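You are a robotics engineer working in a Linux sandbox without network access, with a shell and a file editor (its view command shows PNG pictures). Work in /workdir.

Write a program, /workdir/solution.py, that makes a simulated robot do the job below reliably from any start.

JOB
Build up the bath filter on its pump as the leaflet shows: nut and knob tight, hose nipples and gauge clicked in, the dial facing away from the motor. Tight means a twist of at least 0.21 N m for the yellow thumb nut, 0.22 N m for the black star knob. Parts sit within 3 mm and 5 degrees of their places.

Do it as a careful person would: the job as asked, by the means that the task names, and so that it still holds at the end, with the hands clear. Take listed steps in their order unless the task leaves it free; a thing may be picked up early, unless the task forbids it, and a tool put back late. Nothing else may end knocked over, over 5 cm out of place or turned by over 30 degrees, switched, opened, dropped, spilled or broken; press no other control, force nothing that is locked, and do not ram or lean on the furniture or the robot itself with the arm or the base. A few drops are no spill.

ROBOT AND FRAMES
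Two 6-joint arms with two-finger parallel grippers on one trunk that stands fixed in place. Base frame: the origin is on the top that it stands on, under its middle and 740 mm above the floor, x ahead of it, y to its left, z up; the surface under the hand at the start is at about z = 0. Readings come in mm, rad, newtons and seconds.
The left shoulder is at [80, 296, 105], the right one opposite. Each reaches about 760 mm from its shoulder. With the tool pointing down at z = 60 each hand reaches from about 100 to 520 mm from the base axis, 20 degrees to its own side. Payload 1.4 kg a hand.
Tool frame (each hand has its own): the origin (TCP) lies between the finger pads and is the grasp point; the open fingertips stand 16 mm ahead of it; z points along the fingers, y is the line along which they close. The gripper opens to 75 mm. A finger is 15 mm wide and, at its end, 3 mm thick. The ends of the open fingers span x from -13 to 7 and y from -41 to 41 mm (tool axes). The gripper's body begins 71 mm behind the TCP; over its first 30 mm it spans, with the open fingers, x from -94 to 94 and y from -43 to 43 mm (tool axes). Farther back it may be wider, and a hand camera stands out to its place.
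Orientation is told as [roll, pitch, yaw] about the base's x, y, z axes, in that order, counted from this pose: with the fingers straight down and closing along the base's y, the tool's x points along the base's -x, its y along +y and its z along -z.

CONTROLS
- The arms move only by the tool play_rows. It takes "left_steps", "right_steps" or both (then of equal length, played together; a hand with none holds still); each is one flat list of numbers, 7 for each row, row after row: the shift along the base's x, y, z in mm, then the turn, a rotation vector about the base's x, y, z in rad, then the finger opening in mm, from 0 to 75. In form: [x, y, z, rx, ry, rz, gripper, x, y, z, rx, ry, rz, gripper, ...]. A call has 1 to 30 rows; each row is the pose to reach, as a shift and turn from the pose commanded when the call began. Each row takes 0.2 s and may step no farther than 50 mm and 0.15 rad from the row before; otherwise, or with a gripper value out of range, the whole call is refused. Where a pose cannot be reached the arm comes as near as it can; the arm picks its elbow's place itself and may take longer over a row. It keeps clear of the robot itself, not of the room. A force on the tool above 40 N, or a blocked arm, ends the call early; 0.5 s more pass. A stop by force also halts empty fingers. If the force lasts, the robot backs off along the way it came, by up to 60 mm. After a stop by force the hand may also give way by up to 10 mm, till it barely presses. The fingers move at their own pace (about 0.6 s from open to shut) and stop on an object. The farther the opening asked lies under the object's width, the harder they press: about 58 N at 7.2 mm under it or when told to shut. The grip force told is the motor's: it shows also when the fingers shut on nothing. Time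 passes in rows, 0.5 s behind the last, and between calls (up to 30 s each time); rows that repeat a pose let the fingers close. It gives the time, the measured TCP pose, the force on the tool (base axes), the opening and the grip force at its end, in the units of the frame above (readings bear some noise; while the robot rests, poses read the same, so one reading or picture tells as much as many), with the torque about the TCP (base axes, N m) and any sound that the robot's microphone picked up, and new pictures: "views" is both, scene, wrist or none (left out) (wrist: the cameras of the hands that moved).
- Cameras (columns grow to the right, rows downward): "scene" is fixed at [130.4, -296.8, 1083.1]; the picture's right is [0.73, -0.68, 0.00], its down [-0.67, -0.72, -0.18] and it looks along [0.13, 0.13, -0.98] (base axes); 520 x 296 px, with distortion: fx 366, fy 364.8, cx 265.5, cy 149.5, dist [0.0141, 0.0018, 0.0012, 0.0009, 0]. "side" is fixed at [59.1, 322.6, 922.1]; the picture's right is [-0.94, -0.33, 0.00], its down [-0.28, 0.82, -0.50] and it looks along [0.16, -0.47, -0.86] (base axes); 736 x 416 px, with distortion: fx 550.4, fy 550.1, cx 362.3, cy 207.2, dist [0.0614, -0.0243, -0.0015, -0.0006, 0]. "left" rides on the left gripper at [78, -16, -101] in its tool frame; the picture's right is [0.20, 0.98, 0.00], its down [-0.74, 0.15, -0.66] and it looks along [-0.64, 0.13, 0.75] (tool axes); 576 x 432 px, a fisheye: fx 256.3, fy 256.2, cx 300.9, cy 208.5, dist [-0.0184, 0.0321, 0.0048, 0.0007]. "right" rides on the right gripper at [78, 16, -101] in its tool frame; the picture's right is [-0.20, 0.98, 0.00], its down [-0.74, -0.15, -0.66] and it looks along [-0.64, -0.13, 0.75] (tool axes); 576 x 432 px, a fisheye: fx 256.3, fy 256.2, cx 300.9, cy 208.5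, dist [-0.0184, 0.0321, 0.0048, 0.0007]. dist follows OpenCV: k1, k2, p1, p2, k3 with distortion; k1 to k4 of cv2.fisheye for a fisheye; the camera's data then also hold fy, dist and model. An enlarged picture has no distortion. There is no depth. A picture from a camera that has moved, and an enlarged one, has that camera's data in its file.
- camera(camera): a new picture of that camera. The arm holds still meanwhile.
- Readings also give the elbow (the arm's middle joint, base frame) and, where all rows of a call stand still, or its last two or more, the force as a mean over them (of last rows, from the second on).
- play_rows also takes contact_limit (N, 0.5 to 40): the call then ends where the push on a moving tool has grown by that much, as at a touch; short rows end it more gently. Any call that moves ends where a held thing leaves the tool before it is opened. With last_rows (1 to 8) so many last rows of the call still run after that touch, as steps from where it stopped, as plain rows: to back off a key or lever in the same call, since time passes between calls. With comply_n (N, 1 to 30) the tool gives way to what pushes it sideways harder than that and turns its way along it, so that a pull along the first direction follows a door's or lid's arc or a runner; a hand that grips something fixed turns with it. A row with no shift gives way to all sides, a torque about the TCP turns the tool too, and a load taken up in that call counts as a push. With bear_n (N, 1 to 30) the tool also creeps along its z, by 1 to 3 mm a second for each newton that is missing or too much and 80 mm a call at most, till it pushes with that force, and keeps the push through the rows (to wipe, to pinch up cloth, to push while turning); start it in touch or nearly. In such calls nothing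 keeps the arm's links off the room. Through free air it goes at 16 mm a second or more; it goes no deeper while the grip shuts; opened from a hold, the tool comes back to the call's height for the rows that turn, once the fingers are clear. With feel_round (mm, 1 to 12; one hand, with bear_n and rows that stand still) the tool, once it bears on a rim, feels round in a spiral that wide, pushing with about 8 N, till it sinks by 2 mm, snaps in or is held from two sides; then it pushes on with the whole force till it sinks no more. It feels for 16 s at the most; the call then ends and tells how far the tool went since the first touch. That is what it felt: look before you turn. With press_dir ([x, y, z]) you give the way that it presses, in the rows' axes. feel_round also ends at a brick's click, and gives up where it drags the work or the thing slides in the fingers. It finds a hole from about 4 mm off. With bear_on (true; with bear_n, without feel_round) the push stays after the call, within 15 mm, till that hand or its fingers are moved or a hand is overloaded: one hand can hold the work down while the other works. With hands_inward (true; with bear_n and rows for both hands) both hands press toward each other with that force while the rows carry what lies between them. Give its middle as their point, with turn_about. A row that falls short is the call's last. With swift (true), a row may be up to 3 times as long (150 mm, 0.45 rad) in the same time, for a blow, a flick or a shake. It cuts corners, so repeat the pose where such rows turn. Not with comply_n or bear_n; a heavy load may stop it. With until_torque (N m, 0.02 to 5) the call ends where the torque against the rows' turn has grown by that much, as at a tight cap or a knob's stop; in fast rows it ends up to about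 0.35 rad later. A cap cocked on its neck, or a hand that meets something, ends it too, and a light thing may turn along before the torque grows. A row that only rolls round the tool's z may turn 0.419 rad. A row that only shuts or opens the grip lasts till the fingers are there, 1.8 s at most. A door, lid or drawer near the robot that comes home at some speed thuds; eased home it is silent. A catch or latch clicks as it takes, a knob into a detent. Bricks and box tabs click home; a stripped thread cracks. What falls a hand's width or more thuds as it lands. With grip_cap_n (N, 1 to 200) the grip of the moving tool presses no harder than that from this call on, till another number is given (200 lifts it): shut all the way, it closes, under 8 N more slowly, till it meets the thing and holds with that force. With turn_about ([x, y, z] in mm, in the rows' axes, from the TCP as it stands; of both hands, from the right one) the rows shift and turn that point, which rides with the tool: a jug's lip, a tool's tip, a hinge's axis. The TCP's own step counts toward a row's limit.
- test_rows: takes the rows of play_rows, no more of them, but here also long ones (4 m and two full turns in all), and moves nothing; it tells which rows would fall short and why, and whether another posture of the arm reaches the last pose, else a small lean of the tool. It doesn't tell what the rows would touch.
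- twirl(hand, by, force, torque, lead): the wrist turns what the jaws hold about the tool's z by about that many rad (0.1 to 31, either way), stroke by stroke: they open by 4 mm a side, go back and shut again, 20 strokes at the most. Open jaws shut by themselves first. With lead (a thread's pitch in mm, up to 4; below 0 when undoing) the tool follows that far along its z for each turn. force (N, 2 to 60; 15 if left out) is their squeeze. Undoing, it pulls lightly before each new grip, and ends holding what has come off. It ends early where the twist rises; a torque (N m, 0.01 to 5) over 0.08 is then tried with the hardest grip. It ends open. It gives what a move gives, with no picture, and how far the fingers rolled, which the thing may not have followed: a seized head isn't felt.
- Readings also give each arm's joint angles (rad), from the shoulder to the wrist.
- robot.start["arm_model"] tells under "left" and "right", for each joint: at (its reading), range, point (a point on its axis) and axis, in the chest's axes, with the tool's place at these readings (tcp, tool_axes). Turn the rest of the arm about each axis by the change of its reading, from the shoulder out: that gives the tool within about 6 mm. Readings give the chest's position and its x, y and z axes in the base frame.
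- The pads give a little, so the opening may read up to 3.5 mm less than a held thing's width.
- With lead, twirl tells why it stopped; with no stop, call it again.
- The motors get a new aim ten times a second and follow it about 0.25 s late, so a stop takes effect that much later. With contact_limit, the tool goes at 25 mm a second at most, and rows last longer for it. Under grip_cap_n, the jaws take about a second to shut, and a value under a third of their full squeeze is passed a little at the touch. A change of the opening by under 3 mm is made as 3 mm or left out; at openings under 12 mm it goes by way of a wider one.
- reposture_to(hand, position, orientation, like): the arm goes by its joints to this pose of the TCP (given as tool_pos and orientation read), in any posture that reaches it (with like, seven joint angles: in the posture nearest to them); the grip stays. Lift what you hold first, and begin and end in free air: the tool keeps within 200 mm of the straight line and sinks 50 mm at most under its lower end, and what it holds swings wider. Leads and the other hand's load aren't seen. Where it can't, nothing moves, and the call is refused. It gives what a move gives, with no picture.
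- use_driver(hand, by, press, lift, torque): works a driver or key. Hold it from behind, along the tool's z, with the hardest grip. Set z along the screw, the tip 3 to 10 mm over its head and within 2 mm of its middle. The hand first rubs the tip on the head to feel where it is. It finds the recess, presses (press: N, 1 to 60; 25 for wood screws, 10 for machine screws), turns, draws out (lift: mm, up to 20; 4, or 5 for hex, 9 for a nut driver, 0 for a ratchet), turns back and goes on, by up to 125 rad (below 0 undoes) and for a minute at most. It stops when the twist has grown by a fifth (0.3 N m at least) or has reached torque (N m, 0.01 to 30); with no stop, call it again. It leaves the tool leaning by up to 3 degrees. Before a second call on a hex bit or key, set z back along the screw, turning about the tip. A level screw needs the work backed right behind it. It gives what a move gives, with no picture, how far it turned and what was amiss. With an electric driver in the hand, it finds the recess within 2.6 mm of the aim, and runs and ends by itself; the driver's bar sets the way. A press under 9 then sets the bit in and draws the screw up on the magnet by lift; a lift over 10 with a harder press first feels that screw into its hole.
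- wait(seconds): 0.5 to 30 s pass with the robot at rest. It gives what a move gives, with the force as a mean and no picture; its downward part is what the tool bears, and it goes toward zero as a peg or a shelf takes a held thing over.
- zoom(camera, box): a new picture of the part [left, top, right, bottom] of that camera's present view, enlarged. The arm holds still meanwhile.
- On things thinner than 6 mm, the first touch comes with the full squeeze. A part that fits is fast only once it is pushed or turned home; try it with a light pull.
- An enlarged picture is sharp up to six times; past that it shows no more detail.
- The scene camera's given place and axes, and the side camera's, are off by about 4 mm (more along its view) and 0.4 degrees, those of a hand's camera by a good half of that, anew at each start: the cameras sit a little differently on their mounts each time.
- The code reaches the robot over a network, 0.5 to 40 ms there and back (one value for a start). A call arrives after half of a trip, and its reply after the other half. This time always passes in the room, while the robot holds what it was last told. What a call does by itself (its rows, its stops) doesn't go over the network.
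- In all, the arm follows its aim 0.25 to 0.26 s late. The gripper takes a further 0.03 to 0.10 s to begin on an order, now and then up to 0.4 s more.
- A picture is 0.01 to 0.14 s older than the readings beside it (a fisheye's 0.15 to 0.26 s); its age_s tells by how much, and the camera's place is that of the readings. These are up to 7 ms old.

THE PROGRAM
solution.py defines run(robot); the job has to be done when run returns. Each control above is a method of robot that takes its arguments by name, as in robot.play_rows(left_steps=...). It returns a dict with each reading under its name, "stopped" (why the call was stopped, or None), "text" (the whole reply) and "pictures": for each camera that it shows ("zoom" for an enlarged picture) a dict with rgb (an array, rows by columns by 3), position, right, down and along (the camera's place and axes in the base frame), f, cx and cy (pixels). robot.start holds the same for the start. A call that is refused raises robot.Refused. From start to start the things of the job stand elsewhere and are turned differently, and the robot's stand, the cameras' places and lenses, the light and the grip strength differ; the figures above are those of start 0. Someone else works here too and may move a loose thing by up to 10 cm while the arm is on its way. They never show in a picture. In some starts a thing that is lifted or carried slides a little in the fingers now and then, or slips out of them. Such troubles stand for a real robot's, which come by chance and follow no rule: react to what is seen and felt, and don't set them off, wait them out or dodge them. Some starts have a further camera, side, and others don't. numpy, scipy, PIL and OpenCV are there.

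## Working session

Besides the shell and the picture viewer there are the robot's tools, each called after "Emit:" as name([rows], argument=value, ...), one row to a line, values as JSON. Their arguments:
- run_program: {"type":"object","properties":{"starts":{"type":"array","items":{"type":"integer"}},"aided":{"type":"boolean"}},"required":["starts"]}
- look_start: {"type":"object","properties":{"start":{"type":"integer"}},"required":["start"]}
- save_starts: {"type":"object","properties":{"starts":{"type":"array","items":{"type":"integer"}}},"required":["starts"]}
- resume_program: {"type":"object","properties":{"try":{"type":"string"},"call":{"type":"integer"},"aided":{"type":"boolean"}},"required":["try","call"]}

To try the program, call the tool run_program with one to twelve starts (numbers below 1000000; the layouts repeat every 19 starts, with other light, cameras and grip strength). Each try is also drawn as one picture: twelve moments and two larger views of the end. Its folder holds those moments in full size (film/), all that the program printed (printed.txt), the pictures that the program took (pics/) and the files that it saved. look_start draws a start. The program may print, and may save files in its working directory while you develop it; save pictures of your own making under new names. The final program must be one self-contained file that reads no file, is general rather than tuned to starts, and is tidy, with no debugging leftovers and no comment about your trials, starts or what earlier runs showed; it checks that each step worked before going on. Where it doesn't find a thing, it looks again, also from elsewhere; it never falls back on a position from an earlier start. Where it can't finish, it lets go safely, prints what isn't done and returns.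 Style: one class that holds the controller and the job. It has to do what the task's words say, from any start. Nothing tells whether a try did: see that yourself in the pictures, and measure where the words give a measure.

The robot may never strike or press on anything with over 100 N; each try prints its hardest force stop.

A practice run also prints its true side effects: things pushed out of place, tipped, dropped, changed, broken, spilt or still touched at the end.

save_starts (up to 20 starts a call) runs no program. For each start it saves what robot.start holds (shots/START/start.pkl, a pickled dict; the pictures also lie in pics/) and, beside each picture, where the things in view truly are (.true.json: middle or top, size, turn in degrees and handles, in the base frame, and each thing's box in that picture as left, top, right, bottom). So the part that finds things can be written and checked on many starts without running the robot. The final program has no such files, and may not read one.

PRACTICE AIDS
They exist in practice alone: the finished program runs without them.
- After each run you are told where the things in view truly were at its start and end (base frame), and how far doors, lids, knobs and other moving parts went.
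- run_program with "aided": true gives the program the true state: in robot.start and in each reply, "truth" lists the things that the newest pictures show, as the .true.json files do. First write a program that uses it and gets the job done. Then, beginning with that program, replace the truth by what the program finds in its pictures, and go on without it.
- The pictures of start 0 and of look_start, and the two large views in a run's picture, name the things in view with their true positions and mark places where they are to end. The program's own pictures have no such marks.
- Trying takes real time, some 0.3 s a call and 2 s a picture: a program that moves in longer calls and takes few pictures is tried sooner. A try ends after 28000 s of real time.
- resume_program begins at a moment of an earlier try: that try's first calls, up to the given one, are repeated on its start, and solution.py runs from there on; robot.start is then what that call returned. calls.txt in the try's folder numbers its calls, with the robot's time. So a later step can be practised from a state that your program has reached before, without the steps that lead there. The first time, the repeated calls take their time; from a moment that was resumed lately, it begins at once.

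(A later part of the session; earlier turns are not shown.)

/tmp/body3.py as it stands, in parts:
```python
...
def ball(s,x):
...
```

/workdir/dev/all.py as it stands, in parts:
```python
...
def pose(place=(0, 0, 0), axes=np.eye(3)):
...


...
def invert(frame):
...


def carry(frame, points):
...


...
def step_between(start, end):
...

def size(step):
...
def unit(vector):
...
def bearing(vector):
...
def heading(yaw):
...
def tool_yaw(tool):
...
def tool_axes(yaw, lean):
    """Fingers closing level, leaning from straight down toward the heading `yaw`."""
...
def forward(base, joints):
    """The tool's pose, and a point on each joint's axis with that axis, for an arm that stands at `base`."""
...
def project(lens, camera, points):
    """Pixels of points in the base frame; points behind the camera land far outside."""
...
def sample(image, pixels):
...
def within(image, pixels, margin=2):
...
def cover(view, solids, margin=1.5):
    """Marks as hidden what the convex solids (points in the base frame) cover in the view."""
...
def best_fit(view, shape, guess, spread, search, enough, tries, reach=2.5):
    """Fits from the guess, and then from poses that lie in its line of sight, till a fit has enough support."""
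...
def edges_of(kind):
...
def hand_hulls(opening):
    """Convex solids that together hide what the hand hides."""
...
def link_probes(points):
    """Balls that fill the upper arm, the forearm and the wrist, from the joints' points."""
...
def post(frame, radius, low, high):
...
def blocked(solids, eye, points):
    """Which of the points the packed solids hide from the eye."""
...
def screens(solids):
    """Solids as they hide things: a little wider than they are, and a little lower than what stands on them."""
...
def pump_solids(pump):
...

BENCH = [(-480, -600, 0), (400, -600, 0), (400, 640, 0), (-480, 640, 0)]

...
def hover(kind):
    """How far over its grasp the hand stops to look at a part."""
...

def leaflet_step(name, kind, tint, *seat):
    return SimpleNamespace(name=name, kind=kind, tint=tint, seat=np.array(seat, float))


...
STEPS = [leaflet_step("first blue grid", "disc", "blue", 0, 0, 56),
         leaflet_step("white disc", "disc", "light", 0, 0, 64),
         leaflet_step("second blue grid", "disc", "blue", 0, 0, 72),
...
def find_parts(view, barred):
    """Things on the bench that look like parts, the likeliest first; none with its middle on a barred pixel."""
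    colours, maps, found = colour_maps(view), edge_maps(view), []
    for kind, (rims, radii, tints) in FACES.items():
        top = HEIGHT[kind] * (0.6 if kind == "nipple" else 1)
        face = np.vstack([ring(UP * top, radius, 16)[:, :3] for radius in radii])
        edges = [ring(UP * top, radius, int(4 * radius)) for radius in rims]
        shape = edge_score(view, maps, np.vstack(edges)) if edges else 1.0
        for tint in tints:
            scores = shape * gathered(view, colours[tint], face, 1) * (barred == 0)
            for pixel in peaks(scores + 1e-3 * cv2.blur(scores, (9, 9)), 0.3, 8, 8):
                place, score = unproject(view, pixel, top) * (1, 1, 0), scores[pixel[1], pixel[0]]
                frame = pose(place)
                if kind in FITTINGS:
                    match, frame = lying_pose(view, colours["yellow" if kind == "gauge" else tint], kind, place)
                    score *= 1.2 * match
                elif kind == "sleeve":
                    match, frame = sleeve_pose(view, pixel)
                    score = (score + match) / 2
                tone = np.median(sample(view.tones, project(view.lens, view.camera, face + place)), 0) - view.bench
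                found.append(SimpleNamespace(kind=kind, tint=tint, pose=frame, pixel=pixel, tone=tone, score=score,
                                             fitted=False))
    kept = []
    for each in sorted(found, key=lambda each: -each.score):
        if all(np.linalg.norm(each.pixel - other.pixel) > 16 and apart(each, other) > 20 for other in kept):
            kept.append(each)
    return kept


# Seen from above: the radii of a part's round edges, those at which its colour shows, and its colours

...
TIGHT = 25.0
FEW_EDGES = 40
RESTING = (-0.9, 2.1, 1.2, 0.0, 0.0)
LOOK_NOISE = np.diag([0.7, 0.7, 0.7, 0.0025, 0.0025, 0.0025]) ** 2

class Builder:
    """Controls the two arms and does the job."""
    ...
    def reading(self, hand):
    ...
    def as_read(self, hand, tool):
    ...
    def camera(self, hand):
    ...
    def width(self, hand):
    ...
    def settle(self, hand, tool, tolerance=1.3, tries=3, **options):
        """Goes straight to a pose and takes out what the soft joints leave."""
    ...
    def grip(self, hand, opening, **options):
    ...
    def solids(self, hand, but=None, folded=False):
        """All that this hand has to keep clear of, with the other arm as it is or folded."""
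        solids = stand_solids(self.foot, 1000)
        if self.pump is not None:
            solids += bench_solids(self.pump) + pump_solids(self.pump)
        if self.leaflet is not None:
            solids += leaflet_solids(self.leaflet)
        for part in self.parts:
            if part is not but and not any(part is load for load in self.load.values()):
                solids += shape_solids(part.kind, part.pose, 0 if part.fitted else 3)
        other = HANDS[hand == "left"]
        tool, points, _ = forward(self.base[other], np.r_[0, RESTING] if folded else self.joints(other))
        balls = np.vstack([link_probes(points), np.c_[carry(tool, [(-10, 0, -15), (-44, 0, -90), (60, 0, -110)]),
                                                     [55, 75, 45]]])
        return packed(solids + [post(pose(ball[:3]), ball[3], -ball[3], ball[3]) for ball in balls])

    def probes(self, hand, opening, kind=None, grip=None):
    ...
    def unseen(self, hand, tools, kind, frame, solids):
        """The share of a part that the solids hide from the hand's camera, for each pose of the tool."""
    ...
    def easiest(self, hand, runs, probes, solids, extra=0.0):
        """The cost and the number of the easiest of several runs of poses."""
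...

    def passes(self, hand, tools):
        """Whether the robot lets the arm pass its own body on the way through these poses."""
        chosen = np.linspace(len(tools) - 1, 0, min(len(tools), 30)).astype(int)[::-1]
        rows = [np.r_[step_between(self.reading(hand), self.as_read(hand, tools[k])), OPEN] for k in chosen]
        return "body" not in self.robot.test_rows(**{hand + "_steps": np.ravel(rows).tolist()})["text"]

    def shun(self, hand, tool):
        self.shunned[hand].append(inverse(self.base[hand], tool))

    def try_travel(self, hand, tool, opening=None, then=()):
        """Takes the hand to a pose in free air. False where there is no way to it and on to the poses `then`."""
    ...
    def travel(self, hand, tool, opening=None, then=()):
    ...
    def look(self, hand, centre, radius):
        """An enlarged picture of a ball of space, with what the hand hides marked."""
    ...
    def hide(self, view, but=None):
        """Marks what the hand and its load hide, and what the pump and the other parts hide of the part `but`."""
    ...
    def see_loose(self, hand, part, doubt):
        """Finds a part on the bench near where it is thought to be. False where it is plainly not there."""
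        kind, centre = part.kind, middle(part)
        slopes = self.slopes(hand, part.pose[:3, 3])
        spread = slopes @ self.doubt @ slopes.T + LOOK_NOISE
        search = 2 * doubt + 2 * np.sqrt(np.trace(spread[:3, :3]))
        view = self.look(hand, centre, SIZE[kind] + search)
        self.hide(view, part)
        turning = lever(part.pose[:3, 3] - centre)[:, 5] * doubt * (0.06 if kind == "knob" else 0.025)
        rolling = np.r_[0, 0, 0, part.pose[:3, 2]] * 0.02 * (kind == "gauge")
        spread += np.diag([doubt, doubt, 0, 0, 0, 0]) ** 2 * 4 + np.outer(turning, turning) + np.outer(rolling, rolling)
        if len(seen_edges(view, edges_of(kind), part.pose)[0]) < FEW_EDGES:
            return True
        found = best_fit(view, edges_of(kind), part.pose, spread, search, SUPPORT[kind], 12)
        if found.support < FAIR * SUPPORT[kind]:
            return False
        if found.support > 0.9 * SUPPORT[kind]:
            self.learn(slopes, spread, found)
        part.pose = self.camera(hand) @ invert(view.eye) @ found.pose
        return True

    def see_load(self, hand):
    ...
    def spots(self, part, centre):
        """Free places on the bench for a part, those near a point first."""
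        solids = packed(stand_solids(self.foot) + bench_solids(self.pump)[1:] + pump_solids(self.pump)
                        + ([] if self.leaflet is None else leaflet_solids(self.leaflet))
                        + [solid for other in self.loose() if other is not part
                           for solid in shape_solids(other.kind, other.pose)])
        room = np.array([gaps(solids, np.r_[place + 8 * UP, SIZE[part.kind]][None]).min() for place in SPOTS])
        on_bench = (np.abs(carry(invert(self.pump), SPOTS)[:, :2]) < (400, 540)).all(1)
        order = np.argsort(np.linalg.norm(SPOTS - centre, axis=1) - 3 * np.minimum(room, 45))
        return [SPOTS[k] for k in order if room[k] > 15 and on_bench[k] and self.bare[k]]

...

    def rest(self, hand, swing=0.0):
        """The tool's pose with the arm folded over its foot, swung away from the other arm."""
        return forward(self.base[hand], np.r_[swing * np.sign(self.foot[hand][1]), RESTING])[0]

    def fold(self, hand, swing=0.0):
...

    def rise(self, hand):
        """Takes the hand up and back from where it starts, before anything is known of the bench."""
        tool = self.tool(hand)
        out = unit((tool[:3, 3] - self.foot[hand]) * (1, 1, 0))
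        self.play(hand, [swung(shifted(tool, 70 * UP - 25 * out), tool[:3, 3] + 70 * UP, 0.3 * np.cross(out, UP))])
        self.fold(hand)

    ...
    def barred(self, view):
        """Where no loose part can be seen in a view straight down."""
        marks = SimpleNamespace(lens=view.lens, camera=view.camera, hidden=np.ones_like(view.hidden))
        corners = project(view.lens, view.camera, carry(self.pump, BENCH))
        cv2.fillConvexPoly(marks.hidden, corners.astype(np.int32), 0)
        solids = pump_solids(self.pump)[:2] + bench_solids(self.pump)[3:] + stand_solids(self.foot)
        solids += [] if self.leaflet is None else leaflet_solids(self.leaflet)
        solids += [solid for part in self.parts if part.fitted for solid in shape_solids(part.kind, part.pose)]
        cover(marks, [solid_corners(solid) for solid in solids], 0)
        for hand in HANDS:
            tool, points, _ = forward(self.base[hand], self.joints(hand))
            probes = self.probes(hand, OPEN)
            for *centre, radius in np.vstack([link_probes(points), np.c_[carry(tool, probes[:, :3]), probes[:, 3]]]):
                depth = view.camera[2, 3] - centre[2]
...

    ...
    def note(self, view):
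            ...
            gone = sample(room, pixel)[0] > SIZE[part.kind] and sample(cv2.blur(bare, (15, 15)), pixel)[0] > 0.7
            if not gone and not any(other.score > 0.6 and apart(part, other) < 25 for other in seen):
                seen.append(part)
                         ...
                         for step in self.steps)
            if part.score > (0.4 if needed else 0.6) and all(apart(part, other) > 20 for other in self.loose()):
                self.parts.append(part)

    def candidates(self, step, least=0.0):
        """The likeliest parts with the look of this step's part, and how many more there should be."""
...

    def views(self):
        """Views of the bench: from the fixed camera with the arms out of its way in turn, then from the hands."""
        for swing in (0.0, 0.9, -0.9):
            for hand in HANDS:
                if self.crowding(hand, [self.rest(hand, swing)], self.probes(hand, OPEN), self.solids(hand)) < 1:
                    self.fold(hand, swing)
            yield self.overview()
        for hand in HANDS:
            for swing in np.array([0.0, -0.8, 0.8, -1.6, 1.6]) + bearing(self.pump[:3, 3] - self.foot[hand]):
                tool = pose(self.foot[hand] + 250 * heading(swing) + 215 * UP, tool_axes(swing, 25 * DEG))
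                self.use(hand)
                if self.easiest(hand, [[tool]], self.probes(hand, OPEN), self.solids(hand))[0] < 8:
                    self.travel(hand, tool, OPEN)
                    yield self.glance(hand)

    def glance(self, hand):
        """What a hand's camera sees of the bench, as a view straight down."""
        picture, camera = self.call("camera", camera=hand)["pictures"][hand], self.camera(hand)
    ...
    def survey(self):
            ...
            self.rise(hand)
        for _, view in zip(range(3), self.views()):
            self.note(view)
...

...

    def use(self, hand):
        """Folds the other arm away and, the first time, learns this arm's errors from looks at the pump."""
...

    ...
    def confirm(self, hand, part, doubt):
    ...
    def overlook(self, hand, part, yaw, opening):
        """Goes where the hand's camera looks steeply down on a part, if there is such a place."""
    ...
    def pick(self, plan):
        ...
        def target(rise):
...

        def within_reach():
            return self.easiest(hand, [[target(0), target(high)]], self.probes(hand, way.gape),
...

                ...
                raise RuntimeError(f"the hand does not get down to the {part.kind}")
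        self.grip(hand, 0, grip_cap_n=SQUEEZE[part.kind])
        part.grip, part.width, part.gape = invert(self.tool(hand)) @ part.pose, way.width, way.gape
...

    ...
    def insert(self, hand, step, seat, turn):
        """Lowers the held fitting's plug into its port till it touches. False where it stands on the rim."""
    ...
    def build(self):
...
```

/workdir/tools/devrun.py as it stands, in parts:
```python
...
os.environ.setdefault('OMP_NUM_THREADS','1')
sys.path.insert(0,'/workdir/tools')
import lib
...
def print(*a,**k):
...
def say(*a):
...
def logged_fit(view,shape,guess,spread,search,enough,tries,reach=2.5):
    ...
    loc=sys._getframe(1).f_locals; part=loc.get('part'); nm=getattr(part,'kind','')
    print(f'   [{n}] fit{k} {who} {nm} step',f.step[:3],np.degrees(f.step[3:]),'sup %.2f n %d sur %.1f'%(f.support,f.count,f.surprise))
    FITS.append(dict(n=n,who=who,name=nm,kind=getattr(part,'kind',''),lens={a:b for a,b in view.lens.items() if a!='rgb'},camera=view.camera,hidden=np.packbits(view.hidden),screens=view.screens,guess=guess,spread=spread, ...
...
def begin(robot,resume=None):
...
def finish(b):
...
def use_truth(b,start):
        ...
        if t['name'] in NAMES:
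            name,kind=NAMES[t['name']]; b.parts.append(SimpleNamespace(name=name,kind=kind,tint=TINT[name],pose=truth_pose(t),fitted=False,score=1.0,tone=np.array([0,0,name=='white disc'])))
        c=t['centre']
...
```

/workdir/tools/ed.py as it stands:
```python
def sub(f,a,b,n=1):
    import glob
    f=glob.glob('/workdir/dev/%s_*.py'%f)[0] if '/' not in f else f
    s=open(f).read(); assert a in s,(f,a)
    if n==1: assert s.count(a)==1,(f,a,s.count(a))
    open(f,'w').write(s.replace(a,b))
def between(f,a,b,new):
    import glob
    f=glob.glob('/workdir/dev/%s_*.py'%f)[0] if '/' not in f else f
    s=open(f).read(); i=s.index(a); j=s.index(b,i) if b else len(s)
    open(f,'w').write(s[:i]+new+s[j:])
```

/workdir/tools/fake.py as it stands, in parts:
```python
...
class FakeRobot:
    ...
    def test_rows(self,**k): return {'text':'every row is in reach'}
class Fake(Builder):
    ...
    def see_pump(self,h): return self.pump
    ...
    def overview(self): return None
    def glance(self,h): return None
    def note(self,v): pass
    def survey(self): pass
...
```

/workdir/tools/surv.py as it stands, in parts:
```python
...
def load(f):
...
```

```bash
cd /workdir; cat > /tmp/e3.py <<'E'
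import sys; sys.path.insert(0,'/workdir/tools')
from ed import *
# other arm, unwrapped rows
sub('p5','''post(pose(ball[:3]), ball[3], -ball[3], ball[3]) for ball in balls])''','''post(pose(centre), radius + 10, -radius - 10, radius + 10) for *centre, radius in balls])''')
between('p5','    def passes(self','    def shun(','''    def passes(self, hand, tools):
        """Whether the robot lets the arm pass the rest of itself on the way through these poses."""
        rows = [np.zeros(7)]
        for k in np.linspace(len(tools) - 1, 0, min(len(tools), 30)).astype(int)[::-1]:
            step = step_between(self.reading(hand), self.as_read(hand, tools[k]))
            turn = min(step[3:], step[3:] - 2 * np.pi * unit(step[3:]), key=lambda each: np.linalg.norm(each - rows[-1][3:6]))
            rows.append(np.r_[step[:3], turn, OPEN])
        return "would meet" not in self.robot.test_rows(**{hand + "_steps": np.ravel(rows[1:]).tolist()})["text"]

''')
sub('p3','BENCH = [(-480, -600, 0), (400, -600, 0), (400, 640, 0), (-480, 640, 0)]','BENCH = [(-380, -600, 0), (400, -600, 0), (400, 640, 0), (-380, 640, 0)]')
sub('p6','''on_bench = (np.abs(carry(invert(self.pump), SPOTS)[:, :2]) < (400, 540)).all(1)''','''on_bench = (np.abs(carry(invert(self.pump), SPOTS)[:, :2]) < (320, 540)).all(1)''')
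# survey
between('p7','    def rest(self','    def rise(self','''    def fold(self, hand):
        rest = forward(self.base[hand], RESTING)[0]
        miss = step_between(self.tool(hand), rest)
        if np.linalg.norm(miss[:3]) > 25 or np.linalg.norm(miss[3:]) > 0.15:
            self.travel(hand, rest)

    def stretch(self, hand, swings, reach, lean):
        """Reaches out high over the bench, at the first of the swings (away from the other arm) that is clear."""
        for swing in np.sign(self.foot[hand][1]) * np.array(swings):
            tool = pose(self.foot[hand] + reach * heading(swing) + 225 * UP, tool_axes(swing, lean * DEG))
            cost = self.easiest(hand, [[tool]], self.probes(hand, OPEN), self.solids(hand))[0]
            if cost < 8 and self.try_travel(hand, tool, OPEN):
                return True
        return False

''')
sub('p5','RESTING = (-0.9, 2.1, 1.2, 0.0, 0.0)','RESTING = (0.0, -0.9, 2.1, 1.2, 0.0, 0.0)')
sub('p5','np.r_[0, RESTING] if folded','RESTING if folded')
between('p7','    def views(self','    def glance(','''    def views(self):
        """Views of the bench: four from the fixed camera with the arms out of its way in turn, then from the hands."""
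        for hand in HANDS:
            self.fold(hand)
        yield self.overview()
        for inward in (None, *HANDS):
            for hand in sorted(HANDS, key=lambda each: each == inward):
                if not self.stretch(hand, (-1.0, -0.7, -0.4) if hand == inward else (1.1, 0.8, 0.5, 0.2, -0.1), 340, 30):
                    self.fold(hand)
            yield self.overview()
        for hand in HANDS:
            for swing in (0.0, -0.8, 0.8, -1.5, 1.5):
                self.use(hand)
                if self.stretch(hand, [swing], 250, 15):
                    yield self.glance(hand)

''')
between('p7','        for _, view in zip(range(3), self.views()):','    def use(self','''        for _, view in zip(range(4), self.views()):
            self.note(view)
            if self.pump is None:
                raise RuntimeError("the pump is not to be seen")
            if not any(self.candidates(step, SURE)[1] for step in self.steps):
                break

    def locate(self, step):
        """The parts that may serve for a step, searched for where they aren't known for sure."""
        def known(least):
            alike, missing = self.candidates(step, least)
            return [] if missing and least and step.matt else alike

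        misled = any(part.kind == step.kind for part in self.refuted)
        for count, view in enumerate(() if known(SURE) else self.views()):
            self.note(view)
            if known(SURE) or count >= 3 and not misled and not self.candidates(step)[1]:
                break
        alike = known(SURE) or known(0)
        if step.matt:
            alike = sorted((part for part in alike if not part.shiny), key=lambda part: -part.tone[2])[:1]
        if not alike:
            raise RuntimeError(f"the {step.name} is not to be seen")
        return alike

''')
sub('p5','FEW_EDGES = 40\n','FEW_EDGES = 40\nSURE = 0.6\n')
sub('p7','other.score > 0.6 and','other.score > SURE and'); sub('p7','(0.4 if needed else 0.6)','(0.4 if needed else SURE)')
sub('p7','''            for *centre, radius in np.vstack([link_probes(points), np.c_[carry(tool, probes[:, :3]), probes[:, 3]]]):''','''            links = np.vstack([link_probes(points), np.r_[points[1], 50], np.r_[points[2], 62]])
            for *centre, radius in np.vstack([links, np.c_[carry(tool, probes[:, :3]), probes[:, 3]]]):''')
sub('p4','''def leaflet_step(name, kind, tint, *seat):
    return SimpleNamespace(name=name, kind=kind, tint=tint, seat=np.array(seat, float))''','''def leaflet_step(name, kind, tint, *seat, matt=False):
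    return SimpleNamespace(name=name, kind=kind, tint=tint, seat=np.array(seat, float), matt=matt)''')
sub('p4','"light", 0, 0, 64)','"light", 0, 0, 64, matt=True)')
sub('p4b','''                                             fitted=False))''','''                                             fitted=False, shiny=False))''')
sub('p4b','''# Seen from above: the radii''','''def mirrors(view, frame):
    """Whether a light disc's side takes on the bench's colour, as steel does; None where the side is hidden."""
    eye = view.camera[:3, 3]
    ways = np.array([heading(bearing(eye - frame[:3, 3]) + turn) for turn in np.linspace(-0.8, 0.8, 15)])
    warmth = []
    for radius, height in ((23, 4), (16, 8), (29, 0)):
        points = frame[:3, 3] + radius * ways + height * UP
        pixels = project(view.lens, view.camera, points)
        shown = within(view.hidden, pixels) & (sample(view.hidden, pixels) == 0) & ~blocked(view.screens, eye, points)
        if shown.sum() < 6:
            return None
        warmth.append(np.median(sample(view.tones, pixels[shown])[:, 1]))
    side, top, bench = warmth
    return bench - side < 0.43 * (bench - top)


# Seen from above: the radii''')
sub('p5','''        part.pose = self.camera(hand) @ invert(view.eye) @ found.pose
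        return True
''','''        if kind == "disc" and mirrors(view, found.pose) is not None:
            part.shiny = mirrors(view, found.pose)
        part.pose = self.camera(hand) @ invert(view.eye) @ found.pose
        return True
''')
between('p8','        def within_reach():','        self.grip(hand, 0, grip_cap_n=SQUEEZE','''        def suits():
            cost = self.easiest(hand, [[target(0), target(high)]], self.probes(hand, way.gape), self.solids(hand, part))[0]
            return cost < np.inf and not (part.shiny and self.steps[0].matt)

        high, doubt = hover(part.kind), 6
        self.use(hand)
        hidden = self.unseen(hand, [target(high)], part.kind, part.pose, self.solids(hand, part))[0]
        if (hidden > 0.2 or part.kind in FITTINGS) and self.overlook(hand, part, tool_yaw(target(0)), way.gape):
            self.confirm(hand, part, doubt)
            doubt = 1
        if not (suits() and self.try_travel(hand, target(high), way.gape, [target(0)])):
            return False
        for doubt, rise in ((doubt, high - 21), (1, 0)):
            self.confirm(hand, part, doubt)
            if not suits():
                return False
            if not self.passes(hand, [target(0)]):
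                self.shun(hand, target(0))
                return False
            if self.settle(hand, target(rise), pace=15) or size(step_between(self.tool(hand), target(rise))) > 6:
                self.shun(hand, target(0))
                raise RuntimeError(f"the hand does not get down to the {part.kind}")
''')
sub('/workdir/tools/fake.py','fitted=False,score=1.0','fitted=False,shiny=False,score=1.0')
E
python3 /tmp/e3.py; export OMP_NUM_THREADS=1; python3 - <<'E'
import sys; sys.path.insert(0,'/workdir/tools')
from mock import *
LAY=pickle.load(open('/workdir/tools/layouts.pkl','rb'))
P=np.vstack([carry(invert(p),[np.r_[c[:2],0] for n,k,c,h in W]) for p,l,W in LAY.values()]); print(P.min(0),P.max(0))
E
cat > tools/exp2.py <<'E'
"""Fittings only, with the other hand's camera as a witness."""
from devrun import *
def witness(self,hand,step,seat,near):
    other=HANDS[hand=='left']; part=self.load[hand]; tgt=seat[:3,3]+25*UP
    opts=[(yaw,d,el) for yaw in TURNS for d,el in((200,25),(260,25),(340,25),(260,38),(420,28))]
    tools=[]
    for yaw,d,el in opts:
        lean=(90-el-35)*DEG; ax=tool_axes(yaw,lean); sight=heading(yaw)*np.cos(el*DEG)-UP*np.sin(el*DEG)
        tools.append(pose(tgt-d*sight-ax@self.mount[other][:3,3],ax))
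    solids=self.solids(other); eyes=np.array([carry(t,self.mount[other][:3,3]) for t in tools])
    closing=self.tool(hand)[:3,1]; fw=unit(self.tool(hand)[:3,2]*(1,1,0))
    extra=np.array([d/100+8*(abs(heading(yaw)@(fw if near else closing))) for yaw,d,el in opts])
    extra+=30*blocked(screens(pump_solids(self.pump)),tgt,eyes)+30*np.array([heading(yaw)@fw>0.45 for yaw,d,el in opts])
    cost,k=self.easiest(other,[[t] for t in tools],self.probes(other,OPEN),solids,extra)
    if cost>30 or not self.try_travel(other,tools[k],OPEN): print('WIT none',cost); return
    for _ in range(2): pump=self.see_pump(other)
    if pump is None: print('WIT nopump'); return
    believed=invert(self.seen_pump)@self.tool_then@part.grip
    guess=pump@believed; view=self.look(other,carry(guess,UP*27),50); self.hide(view)
    rel=pump@invert(self.seen_pump)@self.tool_then
    cover(view,[carry(rel,h) for h in hand_hulls(self.width(hand))[1:]])
    sp=np.diag([3,3,3,.06,.06,.06])**2
    f=lib.best_fit(view,edges_of(part.kind),guess,sp,6,.8,12)
    A=np.array([fw,np.cross(UP,fw),UP]); s=unit(guess[:3,3]-view.camera[:3,3])
    print('WIT',step.name,hand,part.way.lean,'sight',A@s,'tip off',A@f.step[:3],'sd',np.sqrt(np.diag(A@f.spread[:3,:3]@A.T)),'turn',np.degrees(A@f.step[3:]),'sup %.2f n %d'%(f.support,f.count),
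          '| believed vs seat',A@(self.seen_pump[:3,:3]@(believed[:3,3]-step.seat)),'fit vs taken',A@rel[:3,:3]@(part.grip[:3,3]-part.taken[:3,3]))
_aim=Builder.aim
def aim(self,hand,step):
    seat,turn=_aim(self,hand,step)
    if self.watched!=step.name:
        self.watched=step.name; self.seen_pump=seat@invert(pose(step.seat)); self.tool_then=self.tool(hand); rel=invert(self.tool(hand))@seat
        witness(self,hand,step,seat,True); witness(self,hand,step,seat,False); self.fold(HANDS[hand=='left'])
        seat=self.tool(hand)@rel
    return seat,turn
Builder.aim=aim
def go(robot):
    import traceback
    b,p=begin(robot); b.watched=None
    try:
        b.survey(); b.steps=b.steps[10:]
        for h in HANDS: b.use(h)
        b.survey=lambda:None; b.build()
    except Exception: say(traceback.format_exc()[-900:])
    b.__dict__.pop('survey',None); finish(b)
E
cat > solution.py <<'E'
import sys; sys.path.insert(0,'/workdir/tools')
from exp2 import go
def run(robot): go(robot)
E
python3 -c "
import sys; sys.path.insert(0,'/workdir/tools')
import exp2"; timeout 300 python3 tools/fake.py 8 1 4 12 | cut -c1-300
```

```text
[-264.46 -428.     -0.01] [244. 458.   0.]
4 r34:7 r36:1 (r34/30 -90:7) r0*:15 r30:6 (r40/-10 76:14) (r20/30 40:10) r32:17 (r11/10 0:0) r0*:11 l40:3 (r11/10 0:0) | t=298 calls 135 cpu 22
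12 r26:3 r20:1 (r34/30 -100:5) r30:5 (r40/-10 69:15) (r20/30 39:6) r0*:13 l40:3 (r11/10 0:1) r15*:11 l32:4 (r11/10 0:0) | t=295 calls 136 cpu 19
```

```bash
cd /workdir; ls; cat solution.py; cat tools/exp2.py; wc -l dev/p*.py
```

```text
dev
pics
runs
shots
solution.py
start0
tools
view
import sys; sys.path.insert(0,'/workdir/tools')
from exp2 import go
def run(robot): go(robot)
"""Fittings only, with the other hand's camera as a witness."""
from devrun import *
def witness(self,hand,step,seat,near):
    other=HANDS[hand=='left']; part=self.load[hand]; tgt=seat[:3,3]+25*UP
    opts=[(yaw,d,el) for yaw in TURNS for d,el in((200,25),(260,25),(340,25),(260,38),(420,28))]
    tools=[]
    for yaw,d,el in opts:
        lean=(90-el-35)*DEG; ax=tool_axes(yaw,lean); sight=heading(yaw)*np.cos(el*DEG)-UP*np.sin(el*DEG)
        tools.append(pose(tgt-d*sight-ax@self.mount[other][:3,3],ax))
    solids=self.solids(other); eyes=np.array([carry(t,self.mount[other][:3,3]) for t in tools])
    closing=self.tool(hand)[:3,1]; fw=unit(self.tool(hand)[:3,2]*(1,1,0))
    extra=np.array([d/100+8*(abs(heading(yaw)@(fw if near else closing))) for yaw,d,el in opts])
    extra+=30*blocked(screens(pump_solids(self.pump)),tgt,eyes)+30*np.array([heading(yaw)@fw>0.45 for yaw,d,el in opts])
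    cost,k=self.easiest(other,[[t] for t in tools],self.probes(other,OPEN),solids,extra)
    if cost>30 or not self.try_travel(other,tools[k],OPEN): print('WIT none',cost); return
    for _ in range(2): pump=self.see_pump(other)
    if pump is None: print('WIT nopump'); return
    believed=invert(self.seen_pump)@self.tool_then@part.grip
    guess=pump@believed; view=self.look(other,carry(guess,UP*27),50); self.hide(view)
    rel=pump@invert(self.seen_pump)@self.tool_then
    cover(view,[carry(rel,h) for h in hand_hulls(self.width(hand))[1:]])
    sp=np.diag([3,3,3,.06,.06,.06])**2
    f=lib.best_fit(view,edges_of(part.kind),guess,sp,6,.8,12)
    A=np.array([fw,np.cross(UP,fw),UP]); s=unit(guess[:3,3]-view.camera[:3,3])
    print('WIT',step.name,hand,part.way.lean,'sight',A@s,'tip off',A@f.step[:3],'sd',np.sqrt(np.diag(A@f.spread[:3,:3]@A.T)),'turn',np.degrees(A@f.step[3:]),'sup %.2f n %d'%(f.support,f.count),
          '| believed vs seat',A@(self.seen_pump[:3,:3]@(believed[:3,3]-step.seat)),'fit vs taken',A@rel[:3,:3]@(part.grip[:3,3]-part.taken[:3,3]))
_aim=Builder.aim
def aim(self,hand,step):
    seat,turn=_aim(self,hand,step)
    if self.watched!=step.name:
        self.watched=step.name; self.seen_pump=seat@invert(pose(step.seat)); self.tool_then=self.tool(hand); rel=invert(self.tool(hand))@seat
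        witness(self,hand,step,seat,True); witness(self,hand,step,seat,False); self.fold(HANDS[hand=='left'])
        seat=self.tool(hand)@rel
    return seat,turn
Builder.aim=aim
def go(robot):
    import traceback
    b,p=begin(robot); b.watched=None
    try:
        b.survey(); b.steps=b.steps[10:]
        for h in HANDS: b.use(h)
        b.survey=lambda:None; b.build()
    except Exception: say(traceback.format_exc()[-900:])
    b.__dict__.pop('survey',None); finish(b)
   182 dev/p1_math.py
   269 dev/p2_vision.py
   172 dev/p3_shapes.py
   144 dev/p4_kinds.py
   154 dev/p4b_find.py
   435 dev/p5_builder.py
   107 dev/p6_plan.py
   179 dev/p7_survey.py
   242 dev/p8_handle.py
    66 dev/p9_job.py
  1950 total
```

```bash
cd /workdir; cat dev/p8_handle.py
```

```text
    # Handling the parts

    def refute(self, part):
        self.refuted.append(part)
        self.parts = [other for other in self.parts if other is not part]

    def confirm(self, hand, part, doubt):
        if not self.see_loose(hand, part, doubt):
            self.refute(part)
            raise RuntimeError(f"the {part.kind} is not where it was")
        part.score = 1.0

    def overlook(self, hand, part, yaw, opening):
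        """Goes where the hand's camera looks steeply down on a part, if there is such a place."""
        options = [(turn, lean) for turn in wrapped(TURNS[::3]) for lean in (5, 20, 35, 45)]
        tools = [pose(middle(part), tool_axes(yaw + turn, lean * DEG)) @ pose((-25 - 0.8 * lean, 0, -80))
                 for turn, lean in options]
        solids = self.solids(hand, part)
        extra = 15 * self.unseen(hand, tools, part.kind, part.pose, solids) + np.abs(options) @ (1.5, 0.12)
        cost, best = self.easiest(hand, [[tool] for tool in tools], self.probes(hand, OPEN), solids, extra)
        return cost < TIGHT and self.try_travel(hand, tools[best], opening)

    def pick(self, plan):
        """Takes a part from the bench. False where a closer look calls for another plan."""
        hand, part, way = plan.hand, plan.part, plan.way

        def target(rise):
            return holding(levelled(part), way.grip, plan.turn, rise)

        def suits():
            cost = self.easiest(hand, [[target(0), target(high)]], self.probes(hand, way.gape), self.solids(hand, part))[0]
            return cost < np.inf and not (part.shiny and self.steps[0].matt)

        high, doubt = hover(part.kind), 6
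        self.use(hand)
        hidden = self.unseen(hand, [target(high)], part.kind, part.pose, self.solids(hand, part))[0]
        if (hidden > 0.2 or part.kind in FITTINGS) and self.overlook(hand, part, tool_yaw(target(0)), way.gape):
            self.confirm(hand, part, doubt)
            doubt = 1
        if not (suits() and self.try_travel(hand, target(high), way.gape, [target(0)])):
            return False
        for doubt, rise in ((doubt, high - 21), (1, 0)):
            self.confirm(hand, part, doubt)
            if not suits():
                return False
            if not self.passes(hand, [target(0)]):
                self.shun(hand, target(0))
                return False
            if self.settle(hand, target(rise), pace=15) or size(step_between(self.tool(hand), target(rise))) > 6:
                self.shun(hand, target(0))
                raise RuntimeError(f"the hand does not get down to the {part.kind}")
        self.grip(hand, 0, grip_cap_n=SQUEEZE[part.kind])
        part.grip, part.width, part.gape = invert(self.tool(hand)) @ part.pose, way.width, way.gape
        part.grip[1, 3] -= carry(part.grip, UP * way.at)[1]
        part.way, part.taken, self.load[hand] = way, part.grip, part
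        self.check_hold(hand)
        self.play(hand, [shifted(self.tool(hand), 25 * UP)], pace=15)
        self.check_hold(hand)
        return True

    def check_hold(self, hand):
        if not self.holds(hand):
            raise RuntimeError(f"the {self.load[hand].kind} is not held")

    def let_go(self, hand, rise):
        part = self.load[hand]
        part.pose = self.tool(hand) @ part.grip
        self.grip(hand, part.gape)
        self.load[hand] = None
        self.play(hand, [shifted(self.tool(hand), UP * rise)], pace=20, still=2)

    def put_down(self, hand, spot):
        part = self.load[hand]
        cost, turn = self.plan_pick(hand, part.kind, spot, part, self.solids(hand))
        if cost == np.inf:
            raise RuntimeError(f"the {part.kind} cannot be laid down as it is held")
        self.travel(hand, holding(spot, part.grip, turn, 25), then=[holding(spot, part.grip, turn)])
        self.check_hold(hand)
        self.settle(hand, holding(spot, part.grip, turn, 0.8), 2.0, 2, pace=10)
        self.let_go(hand, hover(part.kind))
        part.pose = spot

    def fetch(self, step):
        """Gets a step's part into the hand that can fit it, and gives that hand."""
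        for _ in range(10):
            plan = self.plan(step, self.locate(step))
            if self.pick(plan):
                if plan.spot is None:
                    return plan.hand
                self.put_down(plan.hand, plan.spot)
        raise RuntimeError(f"the {step.name} cannot be taken up")

    def aim(self, hand, step):
        """Brings the held part just over the rod or its port. Gives its seat as seen from there, and its turn."""
        part = self.load[hand]
        cost, turn = self.plan_fit(hand, step, part, self.solids(hand))
        if cost == np.inf:
            raise RuntimeError(f"the {step.name} cannot be fitted as it is held")
        self.travel(hand, holding(self.pump @ pose(step.seat), part.grip, turn, entry(step) + 14))
        for tolerance in (0.0, 1.4, 1.8, 2.2, 2.6, 3.0):
            self.check_hold(hand)
            seat, seen = self.see_seat(hand, step), self.see_load(hand)
            target = holding(seat, part.grip, turn, entry(step))
            miss = step_between(self.tool(hand) @ part.grip, target @ part.grip)
            if seen and np.linalg.norm(miss * (1, 1, 0.3, 25, 25, 0)) < tolerance:
                return seat, turn
            self.settle(hand, target, tries=2)
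        raise RuntimeError(f"the {step.name} cannot be lined up")

    def lower(self, hand, step, seat, turn):
        """Lowers the held part over the rod, as far as it goes or the hand can follow. False where it catches."""
        part, solids = self.load[hand], self.solids(hand)
        probes = self.probes(hand, part.gape)
        targets = (holding(seat, part.grip, turn, rise) for rise in np.arange(LOOSE[step.kind], entry(step), 2))
        target = next((each for each in targets if self.easiest(hand, [[each]], probes, solids)[0] < np.inf), None)
        if target is None:
            return False
        stopped = self.play(hand, [target], pace=6, still=2, contact_limit=20)
        self.check_hold(hand)
        return not stopped and self.tool(hand)[2, 3] < target[2, 3] + 3.5

    def insert(self, hand, step, seat, turn):
        """Lowers the held fitting's plug into its port till it touches. False where it stands on the rim."""
        grip, lag = self.load[hand].grip, np.zeros(6)
        for count, rise in enumerate(LOOSE[step.kind] - np.array([0, 1, 4.5, 8, 11.5])):
            target = holding(seat, grip, turn, rise)
            stopped = self.play(hand, [target], pace=3, still=2)
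            miss = step_between(self.tool(hand), target)
            lag += miss
            if stopped or self.clicked or lag[2] < (-2.5 if count else -7):
                break
        if not stopped:
            self.play(hand, [nudged(self.tool(hand), -0.7 * lag)], pace=6)
        self.check_hold(hand)
        return rise - miss[2] < LOOSE[step.kind] + 5

    def set_in(self, step):
        """Fetches a step's part and lets it go on the rod or in its port."""
        hand = self.fetch(step)
        part, self.clicked = self.load[hand], False
        for offset in ((0, 0), (0, 0), (1.3, 0), (-1.3, 0), (0, 1.3), (0, -1.3)):
            seat, turn = self.aim(hand, step)
            if (self.insert if step.kind in FITTINGS else self.lower)(hand, step, seat @ pose((*offset, 0)), turn):
                break
            self.play(hand, [holding(seat, part.grip, turn, entry(step) + 6)], pace=10)
        else:
            raise RuntimeError(f"the {step.name} does not go onto its place")
        top = entry(step) + 8 - (self.tool(hand) @ part.grip)[2, 3] + seat[2, 3]
        self.let_go(hand, max(top, 25))
        part.fitted = True
        expected = (0, -8) if step.kind == "disc" and step.seat[2] > 60 else (LOOSE[step.kind] - 1.5,)
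        rise = self.see_standing(hand, part, self.see_seat(hand, step), expected)
        if rise is None or rise < -4 or rise > LOOSE[step.kind] + 4:
            self.refute(part)
            raise RuntimeError(f"the {step.name} is not in its place")
        return part

    # Screwing and pushing home

    @staticmethod
    def over(seat, plan, turn, rise):
        """The tool's pose on a standing part, some way into the planned turn."""
        return pinch(seat[:3, 3], seat[2, 3] + plan.tips + rise, plan.yaw + turn, plan.lean)

    def sweep(self, seat, plan, start, end, **options):
        """Swings the tool about the part's axis from one (turn, rise) to another."""
        count = int(abs(end[0] - start[0]) / 0.135) + 2
        return self.play(plan.hand, [self.over(seat, plan, *each) for each in np.linspace(start, end, count)[1:]],
                         **options)

    def straddle(self, step, part, plan):
        """Brings the open fingers round a standing part. Gives its seat as seen from there and its height over it."""
        hand, seat = plan.hand, self.pump @ pose(step.seat)
        rise, facing = part.pose[2, 3] - seat[2, 3], bearing(part.pose[:3, 0])
        self.use(hand)
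        self.travel(hand, self.over(seat, plan, 0, rise + 24), plan.width + 10)
        seat = self.see_seat(hand, step)
        rise = self.see_standing(hand, part, seat, (rise,))
        if rise is None:
            raise RuntimeError(f"the {step.name} is not seen in its place")
        if step.kind == "gauge":
            plan.yaw += wrapped(bearing(part.pose[:3, 0]) - facing)
        if self.settle(hand, self.over(seat, plan, 0, rise), pace=10):
            raise RuntimeError(f"the hand met something on its way down to the {step.name}")
        return seat, rise

    def screw(self, step, part):
        """Screws a nut or knob down, stroke by stroke, till it stops at its seat, and then tightens it."""
        plan = self.plan_turn(step, part, -140 * DEG)
        hand, width, stops = plan.hand, plan.width, 0
        seat, rise = self.straddle(step, part, plan)
        for stroke in range(1, int(60 / max(abs(plan.turn), 0.5))):
            self.grip(hand, 0, grip_cap_n=32)
            if abs(self.width(hand) - width) > 5:
                raise RuntimeError(f"the {step.name} is not between the fingers")
            sunk = max(rise + PITCH[step.kind] * plan.turn / (2 * np.pi), 0)
            options = {"until_torque": 0.45, "spin": 0.035} if stops else {"until_torque": 0.3}
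            stopped = self.sweep(seat, plan, (0, rise - 0.5), (plan.turn, sunk - 0.5), still=2, **options)
            turned = wrapped(tool_yaw(self.tool(hand)) - plan.yaw - plan.turn / 2) + plan.turn / 2
            stops, rise = (stops + 1, rise) if stopped else (0, sunk)
            self.grip(hand, width + 10)
            self.sweep(seat, plan, (turned, rise), (0, rise), still=2)
            if stopped or stroke % 5 == 0:
                seat = self.see_seat(hand, step)
                seen = self.see_standing(hand, part, seat, (rise,))
                rise = rise if seen is None else max(seen, 0)
            if stops >= 2 and rise < 1.6:
                self.play(hand, [shifted(self.tool(hand), 25 * UP)], pace=15)
                return
            if stops >= 4:
                break
            if size(step_between(self.tool(hand), self.over(seat, plan, 0, rise))) > 2.5:
                self.settle(hand, self.over(seat, plan, 0, rise), tries=1)
        raise RuntimeError(f"the {step.name} does not screw down")

    def askew(self, step, part):
        """The turn that a fitting still needs: the gauge's dial has to face away from the motor."""
        return wrapped(bearing(-self.pump[:3, 0]) - bearing(part.pose[:3, 0])) if step.kind == "gauge" else 0.0

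    def push_home(self, step, part):
        """Takes a fitting anew from above, turns it where it has to face a way, and pushes till it clicks."""
        for _ in range(7):
            if self.clicked and abs(self.askew(step, part)) < 3.5 * DEG:
                return
            plan = self.plan_turn(step, part, self.askew(step, part))
            hand, last = plan.hand, plan.last
            seat, rise = self.straddle(step, part, plan)
            turn = self.askew(step, part) if last else plan.turn
            self.grip(hand, 0, grip_cap_n=55)
            if turn:
                self.sweep(seat, plan, (0, rise), (turn, rise), spin=0.09)
                self.settle(hand, self.over(seat, plan, turn, rise), 1.5, 2)
                part.pose = swung(part.pose, seat[:3, 3], UP * turn)
            for force in (24, 30) if last else ():
                if not self.clicked:
                    self.play(hand, [self.tool(hand)], still=12, bear_n=force, press_dir=[0, 0, -1])
            self.grip(hand, plan.width + 10)
            self.play(hand, [shifted(self.tool(hand), 26 * UP)], pace=15, still=2)
            if self.see_standing(hand, part, self.see_seat(hand, step), (0 if last else rise,)) is None:
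                raise RuntimeError(f"the {step.name} is not seen in its place")
        raise RuntimeError(f"the {step.name} does not click in")
```

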